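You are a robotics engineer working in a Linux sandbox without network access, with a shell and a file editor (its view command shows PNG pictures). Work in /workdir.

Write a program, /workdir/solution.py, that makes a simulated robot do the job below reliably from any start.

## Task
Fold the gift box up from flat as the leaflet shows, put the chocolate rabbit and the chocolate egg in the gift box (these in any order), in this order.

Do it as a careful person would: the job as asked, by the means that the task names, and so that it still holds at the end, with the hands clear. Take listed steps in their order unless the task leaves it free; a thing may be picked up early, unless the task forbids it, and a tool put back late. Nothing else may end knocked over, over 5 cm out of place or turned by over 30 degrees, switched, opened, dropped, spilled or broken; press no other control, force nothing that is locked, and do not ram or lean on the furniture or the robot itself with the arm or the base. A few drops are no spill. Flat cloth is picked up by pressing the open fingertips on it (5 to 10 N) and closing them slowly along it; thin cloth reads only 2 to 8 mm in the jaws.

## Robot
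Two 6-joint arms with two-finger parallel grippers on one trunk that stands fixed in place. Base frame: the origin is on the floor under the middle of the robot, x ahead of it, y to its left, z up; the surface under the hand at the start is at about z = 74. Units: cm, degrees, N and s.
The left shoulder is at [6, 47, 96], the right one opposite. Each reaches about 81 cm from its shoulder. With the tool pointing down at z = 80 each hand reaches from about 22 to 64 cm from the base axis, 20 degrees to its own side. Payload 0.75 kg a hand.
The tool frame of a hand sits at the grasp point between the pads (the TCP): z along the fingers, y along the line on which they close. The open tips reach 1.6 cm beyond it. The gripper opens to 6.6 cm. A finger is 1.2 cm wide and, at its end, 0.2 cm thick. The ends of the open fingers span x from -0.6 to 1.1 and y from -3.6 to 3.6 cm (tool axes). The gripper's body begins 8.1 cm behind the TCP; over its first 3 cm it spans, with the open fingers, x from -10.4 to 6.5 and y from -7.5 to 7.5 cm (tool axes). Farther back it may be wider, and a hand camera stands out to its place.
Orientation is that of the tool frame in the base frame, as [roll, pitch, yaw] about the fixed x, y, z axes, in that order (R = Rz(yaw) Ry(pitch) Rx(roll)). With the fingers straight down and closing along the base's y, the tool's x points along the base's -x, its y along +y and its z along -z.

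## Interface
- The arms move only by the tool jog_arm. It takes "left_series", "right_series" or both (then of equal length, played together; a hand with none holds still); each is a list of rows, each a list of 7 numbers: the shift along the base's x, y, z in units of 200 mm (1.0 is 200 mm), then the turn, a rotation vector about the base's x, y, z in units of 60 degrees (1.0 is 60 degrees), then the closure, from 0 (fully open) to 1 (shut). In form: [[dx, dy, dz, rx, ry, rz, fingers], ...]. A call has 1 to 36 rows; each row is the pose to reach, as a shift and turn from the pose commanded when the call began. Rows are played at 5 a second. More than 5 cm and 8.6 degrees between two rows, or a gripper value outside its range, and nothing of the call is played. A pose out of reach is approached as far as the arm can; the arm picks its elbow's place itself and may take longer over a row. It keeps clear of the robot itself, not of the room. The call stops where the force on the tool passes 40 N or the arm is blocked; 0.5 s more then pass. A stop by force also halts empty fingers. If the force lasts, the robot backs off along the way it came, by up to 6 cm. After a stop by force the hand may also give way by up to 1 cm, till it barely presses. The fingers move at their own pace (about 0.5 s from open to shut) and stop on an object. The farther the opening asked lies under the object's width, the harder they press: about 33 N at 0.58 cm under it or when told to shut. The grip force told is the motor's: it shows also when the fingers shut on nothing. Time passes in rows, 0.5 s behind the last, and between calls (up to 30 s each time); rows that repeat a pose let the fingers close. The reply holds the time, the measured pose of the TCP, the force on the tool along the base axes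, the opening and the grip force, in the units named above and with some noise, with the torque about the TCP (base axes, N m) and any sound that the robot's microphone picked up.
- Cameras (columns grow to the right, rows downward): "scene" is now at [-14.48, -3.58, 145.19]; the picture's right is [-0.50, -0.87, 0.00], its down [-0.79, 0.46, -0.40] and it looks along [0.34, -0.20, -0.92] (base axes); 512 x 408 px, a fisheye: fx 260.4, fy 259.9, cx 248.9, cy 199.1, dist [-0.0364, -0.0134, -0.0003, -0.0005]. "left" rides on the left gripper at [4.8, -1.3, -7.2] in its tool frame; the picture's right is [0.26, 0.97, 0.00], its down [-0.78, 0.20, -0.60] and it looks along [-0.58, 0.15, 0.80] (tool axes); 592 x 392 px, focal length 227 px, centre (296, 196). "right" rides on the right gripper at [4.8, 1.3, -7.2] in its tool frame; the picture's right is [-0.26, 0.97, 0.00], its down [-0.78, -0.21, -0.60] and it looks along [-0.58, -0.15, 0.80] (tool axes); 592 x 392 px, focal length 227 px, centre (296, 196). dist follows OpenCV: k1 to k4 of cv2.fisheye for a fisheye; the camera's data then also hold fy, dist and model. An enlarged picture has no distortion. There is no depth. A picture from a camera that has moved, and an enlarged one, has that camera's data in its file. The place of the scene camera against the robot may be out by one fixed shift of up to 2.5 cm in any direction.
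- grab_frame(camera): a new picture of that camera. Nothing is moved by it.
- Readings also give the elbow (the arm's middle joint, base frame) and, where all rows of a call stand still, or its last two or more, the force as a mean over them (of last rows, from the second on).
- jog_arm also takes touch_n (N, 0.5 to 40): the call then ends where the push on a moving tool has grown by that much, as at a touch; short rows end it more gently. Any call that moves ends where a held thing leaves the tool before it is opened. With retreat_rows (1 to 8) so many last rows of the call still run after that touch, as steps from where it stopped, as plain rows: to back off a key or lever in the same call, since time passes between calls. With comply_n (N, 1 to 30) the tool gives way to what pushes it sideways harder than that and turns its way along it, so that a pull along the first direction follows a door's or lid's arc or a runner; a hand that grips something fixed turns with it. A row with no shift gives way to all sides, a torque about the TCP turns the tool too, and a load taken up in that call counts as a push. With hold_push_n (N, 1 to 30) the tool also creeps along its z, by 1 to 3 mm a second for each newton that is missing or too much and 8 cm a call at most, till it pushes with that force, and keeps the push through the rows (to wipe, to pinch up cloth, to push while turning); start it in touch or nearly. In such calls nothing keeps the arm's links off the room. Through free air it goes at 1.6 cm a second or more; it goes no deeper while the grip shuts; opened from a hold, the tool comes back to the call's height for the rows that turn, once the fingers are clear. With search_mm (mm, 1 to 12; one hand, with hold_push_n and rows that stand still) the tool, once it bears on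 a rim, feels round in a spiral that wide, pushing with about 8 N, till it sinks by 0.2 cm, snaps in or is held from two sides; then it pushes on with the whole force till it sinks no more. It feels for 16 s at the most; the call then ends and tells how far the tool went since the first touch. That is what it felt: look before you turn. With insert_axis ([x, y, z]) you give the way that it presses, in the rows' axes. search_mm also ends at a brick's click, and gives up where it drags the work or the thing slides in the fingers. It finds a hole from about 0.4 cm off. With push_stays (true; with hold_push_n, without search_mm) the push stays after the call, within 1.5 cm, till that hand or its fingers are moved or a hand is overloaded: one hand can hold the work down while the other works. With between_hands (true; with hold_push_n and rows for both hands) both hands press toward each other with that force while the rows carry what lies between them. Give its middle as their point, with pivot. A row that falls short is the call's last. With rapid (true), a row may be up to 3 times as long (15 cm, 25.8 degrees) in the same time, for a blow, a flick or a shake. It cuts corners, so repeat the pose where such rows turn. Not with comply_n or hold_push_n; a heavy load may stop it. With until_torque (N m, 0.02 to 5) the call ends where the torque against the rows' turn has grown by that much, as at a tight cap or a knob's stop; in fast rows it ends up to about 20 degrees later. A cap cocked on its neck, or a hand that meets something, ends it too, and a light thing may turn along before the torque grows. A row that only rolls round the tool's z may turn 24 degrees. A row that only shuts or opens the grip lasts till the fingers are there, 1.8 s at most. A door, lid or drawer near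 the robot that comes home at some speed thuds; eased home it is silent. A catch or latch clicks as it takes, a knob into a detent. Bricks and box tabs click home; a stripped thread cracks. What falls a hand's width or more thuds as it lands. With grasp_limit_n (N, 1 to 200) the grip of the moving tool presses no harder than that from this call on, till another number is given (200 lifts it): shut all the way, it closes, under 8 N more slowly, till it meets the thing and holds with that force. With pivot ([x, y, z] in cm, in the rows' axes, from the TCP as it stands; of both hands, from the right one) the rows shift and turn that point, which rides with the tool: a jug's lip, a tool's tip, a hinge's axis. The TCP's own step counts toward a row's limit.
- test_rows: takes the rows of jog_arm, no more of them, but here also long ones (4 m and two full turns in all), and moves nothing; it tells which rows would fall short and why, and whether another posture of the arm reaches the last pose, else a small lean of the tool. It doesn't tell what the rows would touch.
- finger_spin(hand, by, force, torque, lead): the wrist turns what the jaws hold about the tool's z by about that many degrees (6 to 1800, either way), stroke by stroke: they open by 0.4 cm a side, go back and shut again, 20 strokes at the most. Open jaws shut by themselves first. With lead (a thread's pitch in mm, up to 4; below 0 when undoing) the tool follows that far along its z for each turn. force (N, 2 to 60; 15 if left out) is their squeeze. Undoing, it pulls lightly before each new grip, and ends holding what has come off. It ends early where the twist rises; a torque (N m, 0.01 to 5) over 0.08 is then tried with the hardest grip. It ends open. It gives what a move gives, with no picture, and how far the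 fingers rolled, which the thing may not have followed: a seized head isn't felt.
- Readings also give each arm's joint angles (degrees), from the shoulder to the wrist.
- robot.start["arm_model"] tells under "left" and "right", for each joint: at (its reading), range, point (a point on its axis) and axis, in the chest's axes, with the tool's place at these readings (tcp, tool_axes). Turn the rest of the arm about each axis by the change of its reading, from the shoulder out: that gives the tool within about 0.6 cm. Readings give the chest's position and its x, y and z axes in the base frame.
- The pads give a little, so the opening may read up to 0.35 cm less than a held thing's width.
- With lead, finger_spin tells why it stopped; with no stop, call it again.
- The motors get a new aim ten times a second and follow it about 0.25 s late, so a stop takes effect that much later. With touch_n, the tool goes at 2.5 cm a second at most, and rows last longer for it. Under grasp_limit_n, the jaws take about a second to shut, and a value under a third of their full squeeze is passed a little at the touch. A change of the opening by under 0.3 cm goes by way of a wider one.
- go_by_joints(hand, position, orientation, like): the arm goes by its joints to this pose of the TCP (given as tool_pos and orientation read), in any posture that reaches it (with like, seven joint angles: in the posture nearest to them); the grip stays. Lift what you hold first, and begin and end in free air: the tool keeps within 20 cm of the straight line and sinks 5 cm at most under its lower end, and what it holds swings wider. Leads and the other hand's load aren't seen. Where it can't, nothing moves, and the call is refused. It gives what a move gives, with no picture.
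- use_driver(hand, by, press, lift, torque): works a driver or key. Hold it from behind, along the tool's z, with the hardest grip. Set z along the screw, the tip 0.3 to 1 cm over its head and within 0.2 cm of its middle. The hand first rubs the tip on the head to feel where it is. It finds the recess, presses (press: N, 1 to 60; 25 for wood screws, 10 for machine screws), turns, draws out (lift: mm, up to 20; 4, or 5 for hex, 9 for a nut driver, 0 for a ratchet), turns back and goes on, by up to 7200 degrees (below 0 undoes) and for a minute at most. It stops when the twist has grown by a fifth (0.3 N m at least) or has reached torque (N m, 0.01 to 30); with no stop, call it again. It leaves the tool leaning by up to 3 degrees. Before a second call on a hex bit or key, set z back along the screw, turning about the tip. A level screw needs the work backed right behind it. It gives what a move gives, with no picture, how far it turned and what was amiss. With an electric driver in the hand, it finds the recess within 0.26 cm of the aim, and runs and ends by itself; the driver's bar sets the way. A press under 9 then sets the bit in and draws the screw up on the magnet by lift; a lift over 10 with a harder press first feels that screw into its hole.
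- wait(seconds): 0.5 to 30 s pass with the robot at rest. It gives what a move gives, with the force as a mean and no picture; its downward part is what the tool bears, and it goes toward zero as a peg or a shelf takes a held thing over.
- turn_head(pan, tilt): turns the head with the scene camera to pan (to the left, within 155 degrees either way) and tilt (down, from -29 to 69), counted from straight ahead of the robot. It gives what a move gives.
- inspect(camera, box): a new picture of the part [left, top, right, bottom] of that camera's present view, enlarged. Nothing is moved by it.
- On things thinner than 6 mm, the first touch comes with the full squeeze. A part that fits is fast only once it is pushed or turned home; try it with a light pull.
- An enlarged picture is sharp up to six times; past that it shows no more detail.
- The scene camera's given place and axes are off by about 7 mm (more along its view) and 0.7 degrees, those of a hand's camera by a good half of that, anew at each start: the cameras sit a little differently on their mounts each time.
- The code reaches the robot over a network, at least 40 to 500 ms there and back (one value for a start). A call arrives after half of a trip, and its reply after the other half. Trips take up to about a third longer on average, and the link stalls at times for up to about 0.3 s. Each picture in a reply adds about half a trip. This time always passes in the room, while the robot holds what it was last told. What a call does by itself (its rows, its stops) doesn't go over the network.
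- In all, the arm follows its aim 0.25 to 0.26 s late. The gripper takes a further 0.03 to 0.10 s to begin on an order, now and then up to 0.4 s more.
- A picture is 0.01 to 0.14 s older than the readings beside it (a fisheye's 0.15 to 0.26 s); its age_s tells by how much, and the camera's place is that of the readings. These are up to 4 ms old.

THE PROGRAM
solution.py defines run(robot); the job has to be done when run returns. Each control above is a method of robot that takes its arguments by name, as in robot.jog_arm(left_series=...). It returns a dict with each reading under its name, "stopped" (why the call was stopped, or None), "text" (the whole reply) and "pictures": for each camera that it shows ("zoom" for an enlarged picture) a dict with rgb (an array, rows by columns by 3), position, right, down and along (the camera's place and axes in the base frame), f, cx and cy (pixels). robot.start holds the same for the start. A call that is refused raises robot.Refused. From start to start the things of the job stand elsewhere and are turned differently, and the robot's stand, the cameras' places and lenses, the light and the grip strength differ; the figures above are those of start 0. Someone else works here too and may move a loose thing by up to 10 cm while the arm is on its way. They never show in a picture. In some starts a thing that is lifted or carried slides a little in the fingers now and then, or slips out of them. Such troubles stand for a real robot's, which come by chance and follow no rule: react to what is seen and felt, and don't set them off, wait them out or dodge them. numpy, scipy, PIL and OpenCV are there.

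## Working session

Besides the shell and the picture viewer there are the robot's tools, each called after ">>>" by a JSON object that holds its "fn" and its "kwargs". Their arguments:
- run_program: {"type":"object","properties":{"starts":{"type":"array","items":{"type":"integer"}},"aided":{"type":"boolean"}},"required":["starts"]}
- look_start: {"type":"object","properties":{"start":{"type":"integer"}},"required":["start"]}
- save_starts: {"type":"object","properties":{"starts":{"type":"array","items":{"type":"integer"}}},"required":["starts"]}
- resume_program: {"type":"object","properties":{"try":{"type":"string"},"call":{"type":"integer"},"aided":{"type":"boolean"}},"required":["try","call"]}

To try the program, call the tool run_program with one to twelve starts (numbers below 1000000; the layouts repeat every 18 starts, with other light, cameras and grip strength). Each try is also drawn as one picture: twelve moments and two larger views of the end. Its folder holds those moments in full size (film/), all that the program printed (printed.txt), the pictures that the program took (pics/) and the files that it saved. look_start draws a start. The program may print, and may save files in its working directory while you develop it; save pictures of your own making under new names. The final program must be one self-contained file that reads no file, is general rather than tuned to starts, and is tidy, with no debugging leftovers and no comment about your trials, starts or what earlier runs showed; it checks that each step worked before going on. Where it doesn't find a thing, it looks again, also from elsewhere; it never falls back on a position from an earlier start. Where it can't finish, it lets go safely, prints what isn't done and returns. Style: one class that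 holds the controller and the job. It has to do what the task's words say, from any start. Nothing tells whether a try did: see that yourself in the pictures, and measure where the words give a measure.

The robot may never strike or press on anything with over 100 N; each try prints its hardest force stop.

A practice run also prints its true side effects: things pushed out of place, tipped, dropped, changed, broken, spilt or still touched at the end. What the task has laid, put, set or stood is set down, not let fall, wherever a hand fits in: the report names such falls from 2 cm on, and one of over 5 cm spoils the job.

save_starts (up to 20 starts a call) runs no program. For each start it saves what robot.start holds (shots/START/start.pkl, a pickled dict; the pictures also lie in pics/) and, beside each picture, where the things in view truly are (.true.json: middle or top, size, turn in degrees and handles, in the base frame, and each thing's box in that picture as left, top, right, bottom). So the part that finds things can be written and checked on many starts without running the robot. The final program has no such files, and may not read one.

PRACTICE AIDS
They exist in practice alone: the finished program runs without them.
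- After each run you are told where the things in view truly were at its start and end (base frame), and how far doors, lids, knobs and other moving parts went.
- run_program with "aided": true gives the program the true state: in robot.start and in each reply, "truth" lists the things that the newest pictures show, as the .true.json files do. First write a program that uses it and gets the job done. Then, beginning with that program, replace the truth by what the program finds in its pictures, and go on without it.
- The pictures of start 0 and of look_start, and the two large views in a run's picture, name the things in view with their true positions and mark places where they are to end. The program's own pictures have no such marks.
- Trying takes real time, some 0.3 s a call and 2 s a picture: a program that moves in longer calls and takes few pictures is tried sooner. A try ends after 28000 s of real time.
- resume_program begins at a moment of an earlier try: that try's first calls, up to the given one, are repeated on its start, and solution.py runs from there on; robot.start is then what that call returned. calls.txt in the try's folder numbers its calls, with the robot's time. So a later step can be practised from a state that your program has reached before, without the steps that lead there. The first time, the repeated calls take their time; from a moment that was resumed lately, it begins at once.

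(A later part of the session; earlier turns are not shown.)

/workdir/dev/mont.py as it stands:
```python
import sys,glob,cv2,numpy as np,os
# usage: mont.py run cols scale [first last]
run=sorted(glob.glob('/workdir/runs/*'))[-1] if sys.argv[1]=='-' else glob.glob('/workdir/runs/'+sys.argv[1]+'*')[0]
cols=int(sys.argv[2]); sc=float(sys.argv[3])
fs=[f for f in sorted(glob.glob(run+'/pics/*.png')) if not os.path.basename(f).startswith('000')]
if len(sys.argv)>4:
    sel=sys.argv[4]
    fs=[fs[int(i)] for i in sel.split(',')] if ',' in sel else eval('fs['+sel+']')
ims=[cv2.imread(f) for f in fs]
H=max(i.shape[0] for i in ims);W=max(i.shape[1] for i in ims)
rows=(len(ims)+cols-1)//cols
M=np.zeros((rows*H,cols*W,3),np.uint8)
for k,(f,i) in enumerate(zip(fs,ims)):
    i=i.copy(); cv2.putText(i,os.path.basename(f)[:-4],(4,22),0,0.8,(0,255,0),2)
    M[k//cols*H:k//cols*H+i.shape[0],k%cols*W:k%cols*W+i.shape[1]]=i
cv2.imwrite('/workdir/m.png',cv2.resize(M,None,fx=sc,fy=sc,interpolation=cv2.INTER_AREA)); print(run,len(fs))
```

View /workdir/m.png

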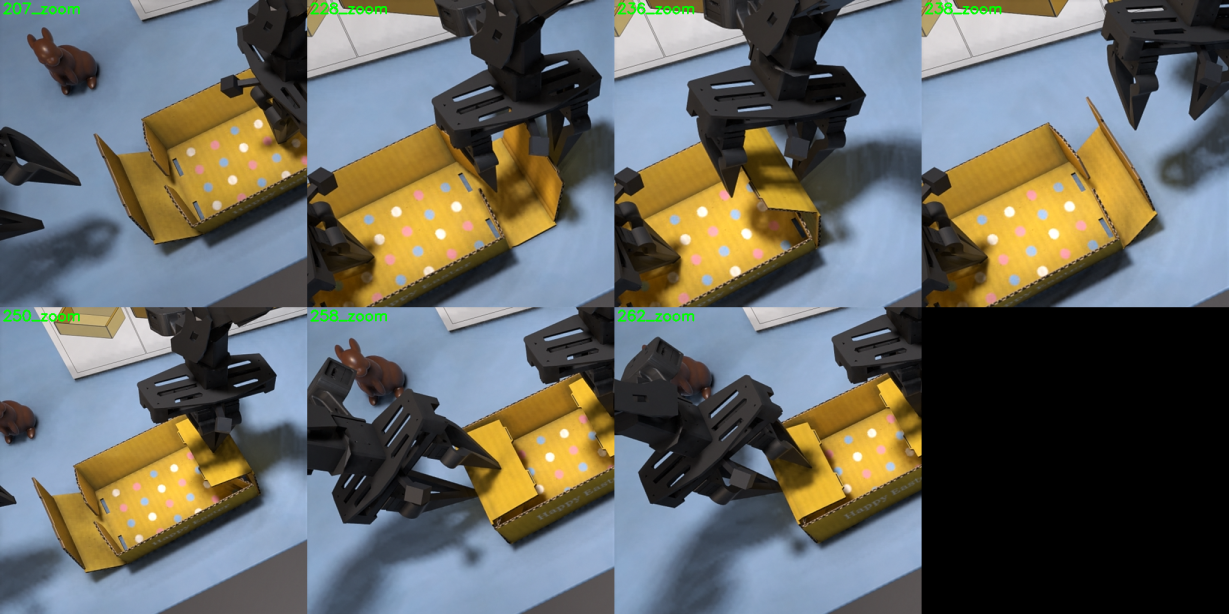

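```bash
cd /workdir; wc dev/*.py; ls runs | tail -5
```

```text
   14    29   788 dev/e1.py
   15    46   689 dev/e2.py
   15    47   751 dev/e3.py
   14    32   618 dev/e4.py
   15    43   874 dev/e5.py
   15    45   890 dev/e6.py
    7    24   399 dev/e7.py
   15    44   828 dev/e8.py
   33    94  2027 dev/id.py
   30    92  1781 dev/id2.py
  203   746 11231 dev/lib.py
   16    66   924 dev/mont.py
  142   390  8598 dev/sk.py
   21    64  1410 dev/top.py
  555  1762 31808 total
037_start0
038_start0
039_start0
040_start0
041_start0
```

```bash
cd /workdir; cat dev/lib.py
```

```text
import numpy as np, cv2, pickle
from scipy.spatial.transform import Rotation as Rot
np.set_printoptions(precision=1, suppress=True, linewidth=160)
A=lambda *a: np.array(a,float)
def unit(v): v=np.asarray(v,float); return v/np.linalg.norm(v)
def rot(axis,deg): return Rot.from_rotvec(unit(axis)*np.radians(deg)).as_matrix()
def rv(R): return np.degrees(Rot.from_matrix(R).as_rotvec())
def frame(z,y):
    z=unit(z); y=np.asarray(y,float); y=unit(y-z*(y@z)); return np.column_stack([np.cross(y,z),y,z])
DOWN=np.diag([-1.,1,-1])
class Base:
    def __init__(s,robot):
        s.robot=robot; s.r=robot.start; s.log=open('log.txt','w')
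        s.cmd={h:s.pose(h) for h in('left','right')}
        s.g={h:float(np.clip(1-s.r[h+'_grip_width']/6.6,0,1)) for h in s.cmd}
        s.B=(A(0,0,0),np.eye(3)); s.n=0; s.states={}; s.off={h:A(0,0,1.6) for h in s.cmd}
    def say(s,*a): print(*a,file=s.log); s.log.flush()
    def pose(s,h):
        return np.array(s.r[h+'_tool_pos']),Rot.from_euler('xyz',s.r[h+'_orientation'],degrees=True).as_matrix()
    def tip(s,h):
        p,R=s.pose(h); return p+R@s.off[h]
    def call(s,name,**k):
        r=getattr(s.robot,name)(**k); s.r={**s.r,**r}; s.n+=1
        return r
    def snap(s):
        s.states[s.n]=pickle.dumps((s.cmd,s.g,s.off,s.B)); pickle.dump(s.states,open('states.pkl','wb'))
    def restore(s,run,n):
        s.cmd,s.g,s.off,s.B=pickle.loads(pickle.load(open(f'/workdir/runs/{run}/states.pkl','rb'))[n]); s.n=n
    def rows(s,h,poses):
        p0,R0=s.cmd[h]
        return [[*map(float,(p-p0)/20),*map(float,rv(R@R0.T)/60),float(g)] for p,R,g in poses]
    def play(s,paths,**opt):
        n=max(map(len,paths.values()))
        paths={h:list(P)+[P[-1]]*(n-len(P)) for h,P in paths.items()}
        for i in range(0,n,36):
            part={h:P[i:i+36] for h,P in paths.items()}
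            s.call('jog_arm',**{h+'_series':s.rows(h,P) for h,P in part.items()},**opt)
            for h,P in part.items():
                s.cmd[h]=P[-1][:2]; s.g[h]=P[-1][2]
            if s.r['stopped'] or 'short' in s.r['text']:
                s.say('STOP',s.r['stopped'],[l[:200] for l in s.r['text'].split('\n') if 'short' in l])
                for h in part: s.cmd[h]=s.pose(h)
                s.snap(); return False
            s.snap()
        return True
    def path(s,h,way,step=3.0,turn=7.5):
        """way: list of (tip, R or None, g or None) -> rows of TCP poses"""
        p,R=s.cmd[h]; t=p+R@s.off[h]; g=s.g[h]; out=[]
        for w in way:
            t1=t if w[0] is None else np.asarray(w[0],float); R1=R if len(w)<2 or w[1] is None else w[1]; g=g if len(w)<3 or w[2] is None else w[2]
            d=rv(R1@R.T); n=max(1,int(np.ceil(max(np.linalg.norm(t1-t)/step,np.linalg.norm(d)/turn))))
            for k in range(1,n+1):
                Rk=Rot.from_rotvec(np.radians(d)*k/n).as_matrix()@R
                out.append((t+(t1-t)*k/n-Rk@s.off[h],Rk,g))
            t,R=t1,R1
        return out
    def go(s,step=3.0,turn=7.5,opt={},**ways):
        ok=s.play({h:s.path(h,w,step,turn) for h,w in ways.items()},**opt)
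        s.report(*ways); return ok
    def ctip(s,h): p,R=s.cmd[h]; return p+R@s.off[h]
    def report(s,*hands):
        t=f"#{s.n}"
        for h in hands:
            t+=f" {h[0]} {s.loc(s.tip(h))} e{(s.tip(h)-s.ctip(h))@s.B[1]} F{np.round(np.array(s.r[h+'_wrist_force'])@s.B[1])} w{s.r[h+'_grip_width']:.1f}"
        s.say(t,s.angles(),*[l for l in s.r['text'].split('\n') if 'sound' in l.lower() or 'heard' in l.lower()])
    def truth(s,name):
        for t in s.r.get('truth',[]):
            if t['name']==name: return t
    def angles(s):
        o=''
        for t in sorted(s.r.get('truth',[]),key=lambda t:t['name']):
            L=s.__dict__.setdefault('lasta',{})
            if 'now' in t and abs(t['now']-L.get(t['name'],0))>1.5: o+=' '+''.join(w[0] for w in t['name'].split()[2:]).upper()+f"={t['now']:.0f}"; L[t['name']]=t['now']
            if t['name']=='gift box':
                b=f" box{t['centre']}{t['yaw']},{t['tilt']}"
                if b!=getattr(s,'lastb',''): o+=b
                s.lastb=b
        return o
    def boxframe(s):
        c=np.array(s.truth('gift box')['centre']); 
        a,b=s.truth('gift box left inner wall'),s.truth('gift box right inner wall')
        yaw=np.radians(s.truth('gift box')['yaw']); U=A(np.cos(yaw),np.sin(yaw),0)
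        if U[1]<0: U=-U
        c[2]=74.0
        V=A(U[1],-U[0],0); s.B=(c,np.column_stack([V,U,A(0,0,1)]))
    # box frame: x = toward back wall, y = toward left end, z = height over table
    def P(s,x,y,z): return s.B[0]+s.B[1]@A(x,y,z)
    def loc(s,p): return (p-s.B[0])@s.B[1]
    def O(s,lean_x=0,lean_y=0,spin=0):
        '''hand body leans toward +x by lean_x, toward +y by lean_y; spin 0: jaws close along y'''
        return s.B[1]@rot([0,1,0],lean_x)@rot([1,0,0],-lean_y)@rot([0,0,1],spin)@DOWN
    def project(s,cam,P):
        d=np.asarray(P)-cam['position']; x,y,z=d@cam['right'],d@cam['down'],d@cam['along']
        if cam.get('model')=='fisheye':
            r=np.hypot(x,y); th=np.arctan2(r,z); k=cam['dist']; td=th*(1+k[0]*th**2+k[1]*th**4+k[2]*th**6+k[3]*th**8)
            return A(cam['cx']+cam['f']*td*x/r,cam['cy']+cam['fy']*td*y/r)
        return A(cam['cx']+cam['f']*x/z,cam['cy']+cam['f']*y/z)
    def grab(s,c):
        pic=s.call('grab_frame',camera=c)['pictures'][c]; s.snap()
        if c=='scene': s.scene=pic
        return pic
    def zoom(s,P,half=42):
        cam=getattr(s,'scene',None) or s.robot.start['pictures'].get('scene') or s.grab('scene')
        u,v=s.project(cam,P)
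        pic=s.call('inspect',camera='scene',box=[int(u-half),int(v-half),int(u+half),int(v+half)])['pictures']['zoom']; s.snap()
        return pic
class Arm:
    def __init__(s,m,chest):
        k=[0,1,3,4,5,6]
        s.q0=np.array(m['at'])[k]; s.pt=np.array(m['point'])[k]+chest; s.ax=np.array([unit(a) for a in np.array(m['axis'])[k]])
        s.tcp=np.array(m['tcp'])+chest; u,_,vt=np.linalg.svd(np.array(m['tool_axes']).T); s.R0=u@vt; s.range=np.array(m['range'])[k]
    def fk(s,q):
        R=np.eye(3); t=np.zeros(3); ax=[]; pt=[]
        for a,p,d in zip(s.ax,s.pt,q-s.q0):
            ax.append(R@a); pt.append(R@p+t); Rj=rot(a,d); t=R@(p-Rj@p)+t; R=R@Rj
        tcp=R@s.tcp+t; ax=np.array(ax)
        return tcp,R@s.R0,np.vstack([np.cross(ax,tcp-np.array(pt)).T*np.pi/180,ax.T])
    def ik(s,p,R,q):
        q=np.array(q,float)
        for _ in range(40):
            p1,R1,J=s.fk(q); e=np.r_[p-p1,rv(R@R1.T)]
            if np.abs(e).max()<1e-3: break
            d=np.linalg.solve(J.T@J+1e-5*np.eye(6),J.T@e); q+=d*min(1,20/np.abs(d).max())
        return q,np.abs(e).max()
    def sag(s,q):
        p,R,J=s.fk(q); lever=np.cross(J[3:].T,0.014*R[:,0]-0.155*R[:,2])[:,2]
        return (J[2]*0.573+lever)*A(0,3.24,0.72,8.0,3.7,0)
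BAND=A(0.2,1.2,0.46,0.15,0.15,0.15)
KP=A(3.0,3.5,5.2,1.0,1.3,0.7)
K6=[0,1,3,4,5,6]
def hand_boxes(g):
    w=3.3*(1-g); B=[(-2.6,2.6,-7.6,7.6,-11.5,-7.0),(-10.6,-2.6,-2.3,2.3,-13,-8),(2.6,6.5,-2.6,2.6,-8.8,-5.8),(-2.8,2.8,-3,3,-22,-11)]
    for z0,z1,a,t in((-7,-3,1.7,2.8),(-3,-0.7,1.3,1.9),(-0.7,1.6,0.9,1.0)): B+=[(-a,a,w,w+t,z0,z1),(-a,a,-w-t,-w,z0,z1)]
    return np.array(B).reshape(-1,3,2)
def hand_points(p,R,g):
    out=[]
    for b in hand_boxes(g):
        ax=[np.linspace(lo,hi,int((hi-lo)/1.6)+2) for lo,hi in b]; out.append(np.stack(np.meshgrid(*ax),-1).reshape(-1,3))
    return np.vstack(out)@R.T+p
def hand_gap(a,b):
    if np.linalg.norm(a[0]-b[0])>40: return 20.
    best=99
    for u,v in((a,b),(b,a)):
        X=((hand_points(*u)-v[0])@v[1])[:,None,:]; B=hand_boxes(v[2])
        d=np.maximum(B[:,:,0]-X,X-B[:,:,1]); best=min(best,(np.linalg.norm(np.maximum(d,0),axis=2)+np.minimum(d.max(2),0)).min())
    return best
class Ctl(Base):
    def __init__(s,robot,resume=None):
        Base.__init__(s,robot); s.X={}
        if resume:
            s.restore(*resume); return
        s.arm={h:Arm(s.r['arm_model'][h],np.array(s.r['chest position'])) for h in s.cmd}
        s.resync()
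    def resync(s):
        s.X.pop('Fleft',0); s.X.pop('Fright',0)
        s.des={h:s.pose(h) for h in s.cmd}; s.qd={h:s.qm(h) for h in s.cmd}; s.st={h:A(0,0.35,0,0,0,0) for h in s.cmd}; s.bias={h:np.zeros(6) for h in s.cmd}
        s.cmd={h:s.arm[h].fk(s.qd[h]+s.arm[h].sag(s.qd[h])+BAND*s.st[h])[:2] for h in s.cmd}
    KEEP='cmd g off B arm des qd st bias X'.split()
    def snap(s):
        d={k:getattr(s,k) for k in s.KEEP if k!='arm'}; d['arm']={h:a.__dict__ for h,a in s.arm.items()}; d['scene']={k:v for k,v in getattr(s,'scene',{}).items() if k!='rgb'}
        s.states[s.n]=pickle.dumps(d); pickle.dump(s.states,open('states.pkl','wb'))
    def restore(s,run,n):
        import glob
        s.states={k:v for k,v in pickle.load(open(glob.glob(f'/workdir/runs/{run}*')[0]+'/states.pkl','rb')).items() if k<=n}
        s.__dict__.update(pickle.loads(s.states[max(s.states)])); s.n=n
        for h,d in list(s.arm.items()): s.arm[h]=Arm.__new__(Arm); s.arm[h].__dict__=d
    def qm(s,h): return s.arm[h].ik(*s.pose(h),np.array(s.r[h+'_joint angles'])[K6])[0]
    def ctip(s,h): p,R=s.des[h]; return p+R@s.off[h]
    def plan(s,h,way,step,turn):
        keep=s.cmd[h]; s.cmd[h]=s.des[h]; out=s.path(h,way,step,turn); s.cmd[h]=keep; return out
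    def comp(s,h,poses,F=None,load=False):
        arm=s.arm[h]; out=[]
        for i,(p,R,g) in enumerate(poses):
            q,e=arm.ik(p,R,s.qd[h])
            if e>0.05 or q[2]<3: s.say('UNREACHABLE',h,s.loc(p),q,e); raise SystemError('reach')
            s.st[h]=np.clip(s.st[h]+(q-s.qd[h])/0.08,-1,1); s.qd[h]=q; s.des[h]=(p,R)
            J=arm.fk(q)[2]; Jt=J[:3]*0.573+np.cross(J[3:].T,R@s.off[h]/100).T
            d=Jt.T@s.X.get('F'+h,np.zeros(3))/KP if F is None else Jt.T@F[i]/KP
            if load: s.st[h]=np.clip(d/0.2,-1,1)
            out.append((*arm.fk(q+arm.sag(q)+BAND*s.st[h]+s.bias[h]+d)[:2],g))
        return out
    def go(s,step=2.5,turn=5.5,dwell=0,free=(),opt={},F={},load=(),**ways):
        paths={}; q0=dict(s.qd); PP={h:[(*s.des[h],s.g[h])] for h in s.des}
        for h,w in ways.items():
            P=s.plan(h,w,step,turn); PP[h]=P; P=P+P[-1:]*dwell
            F0=s.X.get('F'+h,np.zeros(3)); F1=s.B[1]@A(*F[h]) if h in F else F0; s.X['F'+h]=F1
            paths[h]=s.comp(h,P,[F0+(F1-F0)*(i+1)/len(P) for i in range(len(P))],h in load)
        n=max(map(len,PP.values())); gap=min(hand_gap(*[PP[h][min(i,len(PP[h])-1)] for h in('left','right')]) for i in range(n))
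        if gap<0.8: s.say('   hand gap %.1f'%gap)
        ok=s.play(paths,**opt)
        if not ok: s.resync()
        for h in ways:
            if free is True or h in free:
                moved=(np.abs(s.st[h])>0.99)&((s.qd[h]-q0[h])*s.st[h]>0.4)
                s.bias[h]=s.bias[h]+0.25*moved*np.clip(s.qd[h]-s.qm(h),-1,1)
        s.snap(); s.report(*ways)
        with open('data.pkl','ab') as f: pickle.dump((s.n,dict(s.cmd),dict(s.qd),dict(s.st),dict(s.bias),dict(s.off),{k:v for k,v in s.r.items() if k.startswith(('left','right'))}),f)
        return ok
    def air(s,**ways): return s.go(dwell=2,free=True,**ways)
    def here(s,h):
        s.des[h]=s.pose(h); s.qd[h]=s.qm(h)
    def push(s,h,F,rows=3):
        s.go(**{h:[(None,)]*rows},F={h:F},load=(h,))
```

```bash
cd /workdir; cat dev/sk.py; cat dev/e7.py; cat dev/show.sh
```

```text
HAND={1:'left',-1:'right'}
class Sk(Ctl):
    def drag(s,c,yaw=0):
        s.boxframe(); P=s.P; O=s.O
        for h in s.off: s.off[h]=A(0,0,1.6)
        R={k:rot([1,0,0],-20*k)@DOWN for k in HAND}
        s.air(**{HAND[k]:[(P(0,11.7*k,10),R[k],1),(P(0,11.7*k,1.5),)] for k in HAND})
        s.go(step=.5,**{HAND[k]:[(P(0,11.7*k,0.3),)] for k in HAND})
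        s.go(**{h:[(None,)]*3 for h in s.off},F={h:(0,0,-8) for h in s.off},load=('left','right'))
        c0,R0=s.B; a=rv(rot([0,0,1],yaw)@R0.T)[2]; c=A(*c,74); n=int(max(np.linalg.norm(c-c0),abs(a)*0.2)/1.0)+1
        s.go(**{HAND[k]:[(c0+(c-c0)*t+rot([0,0,1],a*t)@R0@A(0,11.7*k,0.3),) for t in np.linspace(0,1,n+1)[1:]] for k in HAND},dwell=2)
        s.go(**{h:[(None,)]*2 for h in s.off},F={h:(0,0,0) for h in s.off})
        s.go(**{h:[(s.ctip(h)+A(0,0,4),)] for h in s.off})
        s.boxframe()
    def go(s,**k):
        if not Ctl.go(s,**k): raise SystemError('stopped')
    def hold(s,h,x,y,R,F=17,z=7):
        s.off[h]=A(0,0,1.6); P=s.P
        s.air(**{h:[(P(x,y,z),R,1),(P(x,y,1.5),)]})
        s.go(step=.5,**{h:[(P(x,y,0.3),)]}); s.push(h,(0,0,-F),5); s.st[h]=s.st[h]*0; s.go(**{h:[(None,)]})
    def unhold(s,h,z=8):
        s.go(**{h:[(None,)]*2},F={h:(0,0,0)}); s.go(**{h:[(s.ctip(h)+A(0,0,z),)]})
    def clear(s,y=9,z=10):
        W={}
        for k,h in HAND.items():
            t=s.loc(s.ctip(h)); W[h]=[(s.P(t[0],t[1],max(t[2],7)),),(s.P(t[0]*0.5,k*max(y,k*t[1]),z),)]
        s.go(**W); s.boxframe()
    def turn(s,R,y=10,z=11):
        '''both hands apart, to new orientations by way of spin 0'''
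        W={}
        for k,h in HAND.items():
            s.off[h]=A(0,0,1.6); p=s.P(0,k*y,z); W[h]=[(p,)]
            if np.linalg.norm(rv(R[h]@s.des[h][1].T))>100: W[h]+=[(p,s.O(0,22*k,0))]
            W[h]+=[(p,R[h])]
        s.go(turn=7,**W)
    def slide(s,h,d):
        s.go(**{h:[(None,)]*2},F={h:(0,0,-8)}); s.go(step=1,dwell=2,**{h:[(s.ctip(h)+A(*d,0),)]}); s.unhold(h,3); s.boxframe()
    def crease(s,e,N=9,top=36,up=0):
        """pin wall -e, lift by the edge of wall e"""
        P=s.P; O=s.O; Y=0.8*e; h,o=HAND[e],HAND[-e]
        R=O(10*e,25*e,-90*e); s.turn({h:R,o:O(0,-22*e,-90*e)}); s.off[h]=A(0.6,3.3,1.6)
        s.air(**{h:[(P(12.1*e,Y+2*e,8),R,0),(P(12.1*e,Y,1.5),)]})
        s.hold(o,-7.6*e,-Y,O(0,-22*e,-90*e),z=4,F=17)
        def arc(th,z0): t=np.radians(th); return P(e*(-6.15+16.95*np.cos(t)),Y,z0+16.95*np.sin(t))
        def F(th): t=np.radians(th-6); return (-N*e*np.cos(t),0,-N*np.sin(t))
        s.go(step=.5,**{h:[(P(12.1*e,Y,0),)]}); z0=s.loc(s.tip(h))[2]
        s.go(step=.5,**{h:[(P(10.8*e,Y,z0-0.1),)]},F={h:(-4*e,0,-2)})
        s.go(step=1,**{h:[(arc(0,z0+d),) for d in (-0.1,-0.05,0,0.05)],o:[(None,)]*3},F={h:(-N*e,0,-1),o:(0.3*N*e,0,-17)})
        s.go(step=1,**{h:[(arc(t,z0),) for t in (1,2,3.5,5,7,9)]},F={h:F(9)})
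        s.go(step=1,**{h:[(arc(t,z0),) for t in np.arange(11,22,2.5)]},F={h:F(21)})
        s.go(step=1,**{h:[(arc(t,z0),) for t in np.arange(24,top+1,3)]},F={h:F(top)},dwell=1)
        s.zoom(P(0,0,4),60)
        s.go(step=2,**{h:[(arc(t,z0),) for t in np.arange(top-4,17,-4)]},F={h:(-3*e,0,0)})
        s.go(step=1,**{h:[(P(12.1*e,Y,4),)],o:[(None,)]},F={h:(0,0,0),o:(0,0,-10)})
        s.unhold(o,4); s.clear()
    def fold(s,e,rest=12):
        P=s.P; O=s.O; Y=3.0*e; h,o=HAND[e],HAND[-e]
        R=O(11*e,28*e,-90*e); s.turn({h:R,o:O(0,-22*e,-90*e)}); s.off[h]=A(0.6,3.3,1.6)
        s.air(**{h:[(P(12*e,Y+2*e,8),R,0),(P(12*e,Y,1.5),)]})
        s.hold(o,-0.7*e,-1.5*e,O(0,-22*e,-90*e),z=7,F=17)
        def face(th,r=3.1):
            t=np.radians(th); c,n=np.cos(t),np.sin(t); return P(e*(6.15+r*c+0.2*n),Y,0.15+r*n-0.2*c)
        s.go(step=0.6,**{h:[(P(11.8*e,Y,0.2),),(P(10.8*e,Y,0.2),)]})
        s.go(step=0.7,**{h:[(P(e*(6+4.85*np.cos(t)),Y,4.85*np.sin(t)-d),) for t,d in zip(np.radians((15,20)),(0.85,0.9))],o:[(None,)]},F={h:(-6*e,0,1),o:(2*e,0,-17)})
        s.go(step=0.7,**{h:[(P(e*(6+4.85*np.cos(t)),Y,4.85*np.sin(t)-d),) for t,d in zip(np.radians((30,40,50,60,70)),(1.0,1.1,1.2,1.4,1.5))]},F={h:(-4*e,0,0)})
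        s.go(step=0.7,**{h:[(face(t),) for t in range(90,141,10)]},F={h:(-3*e,0,-4)},dwell=3)
        s.go(step=0.7,**{h:[(face(148,3.4),)]},F={h:(-2*e,0,-4.5)},dwell=2)
        s.zoom(P(0,0,2))
        s.go(step=1,**{h:[(face(t),) for t in range(130,79,-10)]+[(P(9*e,Y,3.5),)],o:[(None,)]},F={h:(0,0,0),o:(0,0,-10)})
        s.go(**{h:[(P(9*e,Y+2*e,8),)]})
        s.unhold(o,7); s.clear()
    def ears(s,k):
        P=s.P; O=s.O; h,o=HAND[k],HAND[-k]; w=3.6; g=1-w/6.6
        s.turn({h:O(0,20*k,90*k),o:O(0,-20*k,-90*k)})
        s.go(**{h:[(P(6,12.8*k,9),None,g)]})
        s.hold(o,0,-3*k,O(0,-20*k,-90*k),z=8,F=17)
        for e in (1,-1):
            s.off[h]=A(0,-w/2*e*k,1.6)
            Q=lambda x,y,z,l:(P(x*e,y*k,z),O(l*e,15*k,90*k),g)
            s.air(**{h:[Q(9.3,12.8,8,0),Q(9.3,12.8,1.4,0)]})
            for seg in (((6.3,12.9,14),),((4.2,12.2,14),),((2.9,10.3,8),),((2.9,8,0),(4,6.3,-6)),((5.1,5.8,-8),)):
                s.go(step=1,turn=3,dwell=1,**{h:[Q(x,y,1.4,l) for x,y,l in seg]})
            s.zoom(P(0,7*k,2),35)
            s.go(step=1.5,**{h:[Q(4,6.5,1.5,-5),Q(2.9,8.5,1.6,0),Q(2.9,11.5,2,0),Q(2.9,12.5,8,0)]})
        s.unhold(o,7); s.clear()
    def upright(s,k):
        P=s.P; O=s.O; h,o=HAND[k],HAND[-k]; w=4.5; g=1-w/6.6
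        s.turn({h:O(0,20*k,90*k),o:O(0,-20*k,-90*k)})
        s.hold(o,0,-3*k,O(0,-20*k,-90*k),z=8,F=17)
        for e in (1,-1):
            s.off[h]=A(0,-w/2*e*k,1.6); Q=lambda x,z:(P(x*e,4*k,z),O(0,15*k,90*k),g)
            s.go(**{h:[Q(9.8,8),Q(9.8,3.5)]}); s.go(step=1,dwell=1,**{h:[Q(6.4,3.5)]}); s.go(**{h:[Q(8.5,3.5),Q(8.5,8)]})
        s.unhold(o,7); s.clear()
    def flap(s,k,N=6):
        P=s.P; O=s.O; h,o=HAND[k],HAND[-k]; R=O(0,10*k,0)
        s.turn({h:R,o:O(0,-22*k,-90*k)},y=12); s.off[h]=A(0.25,3.3*k,1.6)
        s.air(**{h:[(P(0,20.6*k,9),R,0),(P(0,20.6*k,1.5),)]})
        s.hold(o,0,-3*k,O(0,-22*k,-90*k),z=8,F=17)
        Y=lambda l,*a:{h:[(P(0,k*y,z0+z),O(0,l*k,0)) for y,z in a]}
        s.go(step=.5,**{h:[(P(0,20.6*k,0),)]}); z0=s.loc(s.tip(h))[2]
        s.go(step=.5,**Y(10,(19.2,-0.1)),F={h:(0,-4*k,-2)})
        s.go(step=1,**Y(10,(19.2,-0.1),(19.2,-0.05),(19.2,0),(19.2,0.05)),F={h:(0,-N*k,-1)})
        s.go(step=1,**Y(10,(19.2,0.25),(19.2,0.5),(19.15,0.85),(19.1,1.4),(19,1.9),(18.8,2.4)),F={h:(0,-N*k,-0.5)})
        s.go(step=.7,**Y(10,(18.4,3.1),(17.5,3.7)),F={h:(0,-3*k,0)})
        if s.truth('gift box left wall top' if k>0 else 'gift box right wall top')['now']<3: raise SystemError('no lift')
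        s.go(step=.7,**Y(10,(16,3.8)),F={h:(0,-1*k,0)})
        s.go(step=.7,**Y(10,(14.5,3.6)))
        s.go(step=.7,**Y(10,(13.2,3.4)))
        s.go(step=.7,**Y(10,(12.2,2.7)),F={h:(0,-1*k,-1)},dwell=1)
        s.go(step=1.5,**Y(15,(13.2,3.6),(17,3.6),(17,1)),F={h:(0,0,0)})
        s.zoom(P(0,9*k,4),40)
        s.go(step=.5,**Y(15,(16,0)))
        s.go(step=.5,**Y(15,(14.3,0)),F={h:(0,-4*k,-1)})
        s.go(step=1,**Y(15,(14.3,0),(14.3,0.1),(14.25,0.3),(14.2,0.6),(14.1,1.0),(13.9,1.5)),F={h:(0,-N*k,0)})
        s.go(step=.5,turn=3,**Y(30,(12.8,1.9)),F={h:(0,-2*k,0)})
        s.go(step=.7,**Y(30,(11.7,2.6),(11,3.3)))
        s.go(step=.7,**Y(30,(10.3,3.5)),dwell=2)
        s.zoom(P(0,9*k,4),40)
        s.go(**{h:[(P(0,k*16,3.5),),(P(0,k*21,6),)]},F={h:(0,0,0)})
        s.zoom(P(0,9*k,4),40)
    def roll(s,k):
        P=s.P; O=s.O; h,o=HAND[k],HAND[-k]
        s.off[h]=A(0.25,0,1.6)
        def Q(y,z,lean,w):
            l=np.radians(lean); return (P(0,k*(y+w/2*np.cos(l)),z-w/2*np.sin(l)),O(0,lean*k,0),1-w/6.6)
        s.air(**{h:[Q(15.5,10,33,4.4),Q(14.5,6.3,33,4.4)]})
        for y,z in ((10.5,6.3),(8.5,6.0),(7.2,5.5),(6.3,5.1),(5.9,4.8)):
            s.go(step=1,dwell=1,**{h:[Q(y,z,33,4.4)]})
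        s.zoom(P(0,9*k,4),40)
        for b in (15,30,45,60,75,90):
            t=np.radians(b); y=8.45-2.8*np.cos(t)-0.1*np.sin(t); z=4.85-2.8*np.sin(t)+0.2*np.cos(t); lean=min(30,(90-b)*0.45)
            s.go(step=0.6,turn=3,dwell=1,**{h:[Q(y,z,lean,(9.65-y)/np.cos(np.radians(lean)))]})
            if b==45: s.zoom(P(0,9*k,4),40)
        s.go(**{h:[(None,None,1)]*4})
        s.zoom(P(0,9*k,4),40)
        s.go(**{h:[(None,None,0.55)]*3}); s.go(**{h:[(s.ctip(h)+A(0,0,8),)]})
    def press(s,k,F=10):
        P=s.P; O=s.O; h=HAND[k]; s.off[h]=A(0.25,0,1.6); R=O(0,20*k,0)
        s.air(**{h:[(P(0,16*k,8),R,1),(P(0,14.5*k,6.5),)]})
        for y,z in ((10.5,6.5),(8.5,6.1),(7.3,5.5),(7,5)):
            s.go(step=1,dwell=1,**{h:[(P(0,y*k,z),)]})
        s.push(h,(0,0,-F),4); s.st[h]=s.st[h]*0; s.go(**{h:[(None,)]})
def run(robot):
    s=Sk(robot,('040',165)); s.boxframe(); P=s.P; O=s.O
    try:
        s.go(left=[(P(0,18,12),)]); s.unhold('right',8); s.boxframe(); s.flap(-1); s.press(-1); s.unhold('left',8); s.boxframe()
        s.off['left']=A(0,0,1.6); s.go(left=[(P(0,14,13),),(P(0,14,13),O(0,30,0))]); s.zoom(s.P(0,0,2),50)
        s.roll(1); s.zoom(s.P(0,0,2))
    except SystemError as e: s.say('ERR',e)
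#!/bin/bash
cd /workdir; R=$(ls -d runs/* | tail -1); echo $R; cut -c1-${W:-260} $R/log.txt | sed -e 's/\[ */[/g' -e 's/  */ /g' -e 's/ \]/]/g' -e 's/, 74.1\]/]/' | tail -${N:-200}; tail -5 $R/printed.txt | cut -c1-300
[ $# -gt 0 ] && python3 dev/mont.py - "$@"
```

```bash
cd /workdir; N=32 dev/show.sh 3 1.0; tail -12 runs/041_start0/calls.txt | cut -c1-250; cat dev/mont.py
```

```text
runs/041_start0
#184 r [0.1 -17.1 1.] e[0.1 -0.1 -0.1] F[2. 4. 5.] w6.6 box[37.6, 4.3]-87.0,0 RIW=5 ROW=1 RWT=58
#186 r [0.1 -16. 0.1] e[0.1 -0. 0.1] F[-15. -16. 8.] w6.6 RBE=77 RFE=91
#187 r [0.1 -14.3 0.1] e[0.1 -0. 0.1] F[-15. -19. 7.] w6.6 RFE=107 RWT=70
#188 r [0.1 -14.1 1.3] e[0.1 -0.2 -0.3] F[-2. -11. -10.] w6.6 FW=68 RFE=88 ROW=14
#189 r [0.4 -13.9 1.5] e[0.4 -1.1 -0.5] F[15. 1. -8.] w6.6 ROW=16 RWT=65
#190 r [0.2 -11.1 3.2] e[0.2 -0.1 -0.1] F[2. -3. -9.] w6.6 ROW=60 RWT=59
#191 r [0.2 -10.4 3.5] e[0.2 -0.1 -0.] F[-13. -16. 5.] w6.6 BW=69 RBE=82 ROW=73
#193 r [0.3 -20.9 6.3] e[0.3 0.1 0.3] F[12. 10. -7.] w6.6 ROW=33 RWT=54
#195 r [0. -14.5 6.5] e[0. 0. -0.] F[-12. -11. 4.] w0.0 
#196 r [0.1 -10.5 6.6] e[0.1 0. 0.1] F[-14. -14. 2.] w0.0 ROW=52 RWT=73
#197 r [0.1 -8.5 6.2] e[0.1 -0. 0.1] F[-13. -15. 3.] w0.0 RBE=88 ROW=67 RWT=82
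#198 r [0.1 -7.3 6.] e[0.1 -0. 0.5] F[-11. -13. 8.] w0.0 RBE=108 RFE=109 ROW=79 RWT=80
#199 r [0.1 -6.7 5.8] e[0.1 0.3 0.8] F[-13. -13. 9.] w0.0 BW=72 FW=72 RBE=119 RFE=120 ROW=86
#200 r [0.1 -6.6 5.7] e[0.1 0.4 0.7] F[4. 7. 20.] w0.0 RBE=121 RFE=122 RIW=8
#201 r [0.1 -6.6 5.7] e[0.1 0.4 0.7] F[-5. -2. 10.] w0.0 
#202 l [-0. 3.2 0.3] e[-0. 0.2 -0.] F[1. 1. 2.] w0.0 
#203 l [0.1 2.9 8.4] e[0.1 -0.1 0.1] F[-2. 1. -9.] w0.0 
#204 l [-0.1 14.1 12.8] e[-0.1 0.1 -0.2] F[-5. 2. 4.] w0.0 BW=74 FW=74
#206 l [-0.2 16.4 5.1] e[-0.2 0. -0.] F[-10. 7. 7.] w4.3 
#207 l [-0.1 12.4 5.] e[-0.1 0.1 -0.1] F[-10. 10. 6.] w4.3 LOW=49 LWT=78
#208 l [-0.1 10.4 4.7] e[-0.1 0.1 -0.1] F[-10. 10. 7.] w4.3 LIW=6 LOW=65 LWT=86
#209 l [-0. 9. 4.4] e[-0. -0.1 0.1] F[-10. 12. 9.] w4.4 BW=76 FW=75 LBE=106 LFE=107 LOW=80 LWT=83 RFE=124 RWT=82
#210 l [-0. 8.1 4.] e[-0. -0.1 0.1] F[-10. 11. 9.] w4.3 BW=80 FW=80 LBE=123 LFE=124 LOW=90 LWT=82 ROW=84 RWT=86
#211 l [0. 7.6 3.9] e[0. -0.1 0.3] F[-9. 11. 11.] w4.3 BW=82 FW=82 LBE=129 LFE=130 LOW=94 RFE=121 RWT=88
#213 l [0.1 7.4 3.8] e[0.1 -0.2 0.6] F[-10. 13. 14.] w4.6 LFE=123 LIW=14 LWT=76
#214 l [0.2 7.3 3.8] e[0.2 -0.5 1.1] F[-11. 16. 20.] w4.2 LIW=20 LWT=73
#215 l [0.2 7.3 4.] e[0.2 -0.7 1.6] F[-16. 17. 22.] w3.9 LIW=27 LWT=69
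#217 l [0.2 7.5 4.] e[0.2 -0.8 1.8] F[-18. 19. 24.] w3.4 box[37.7, 4.2]-87.0,0 LFE=118 LIW=59 LWT=47 RWT=90
#218 l [0.2 7.6 4.1] e[0.2 -1. 2.] F[-15. 16. 24.] w3.0 BW=84 FW=84 LFE=111 LIW=90 LOW=92 LWT=24
STOP stopped in row 3 (left hand): the held thing left the tool; the commanded pose is now the measured one []
#219 l [0. 8.5 2.] e[0. 0. 0.] F[9. -13. 0.] w1.3 box[37.7, 4.0]-87.0,0 LFE=89 LIW=100 LOW=89 LWT=73 RFE=117
ERR stopped
/workdir/runs/041_start0 7
208 400.4 s jog_arm
209 401.9 s jog_arm
210 403.2 s jog_arm
211 404.5 s jog_arm
212 405.0 s inspect
213 406.7 s jog_arm
214 408.0 s jog_arm
215 409.8 s jog_arm
216 410.2 s inspect
217 412.2 s jog_arm
218 413.9 s jog_arm
219 415.5 s jog_arm
import sys,glob,cv2,numpy as np,os
# usage: mont.py run cols scale [first last]
run=sorted(glob.glob('/workdir/runs/*'))[-1] if sys.argv[1]=='-' else glob.glob('/workdir/runs/'+sys.argv[1]+'*')[0]
cols=int(sys.argv[2]); sc=float(sys.argv[3])
fs=[f for f in sorted(glob.glob(run+'/pics/*.png')) if not os.path.basename(f).startswith('000')]
if len(sys.argv)>4:
    sel=sys.argv[4]
    fs=[fs[int(i)] for i in sel.split(',')] if ',' in sel else eval('fs['+sel+']')
ims=[cv2.imread(f) for f in fs]
H=max(i.shape[0] for i in ims);W=max(i.shape[1] for i in ims)
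rows=(len(ims)+cols-1)//cols
M=np.zeros((rows*H,cols*W,3),np.uint8)
for k,(f,i) in enumerate(zip(fs,ims)):
    i=i.copy(); cv2.putText(i,os.path.basename(f)[:-4],(4,22),0,0.8,(0,255,0),2)
    M[k//cols*H:k//cols*H+i.shape[0],k%cols*W:k%cols*W+i.shape[1]]=i
cv2.imwrite('/workdir/m.png',cv2.resize(M,None,fx=sc,fy=sc,interpolation=cv2.INTER_AREA)); print(run,len(fs))
```

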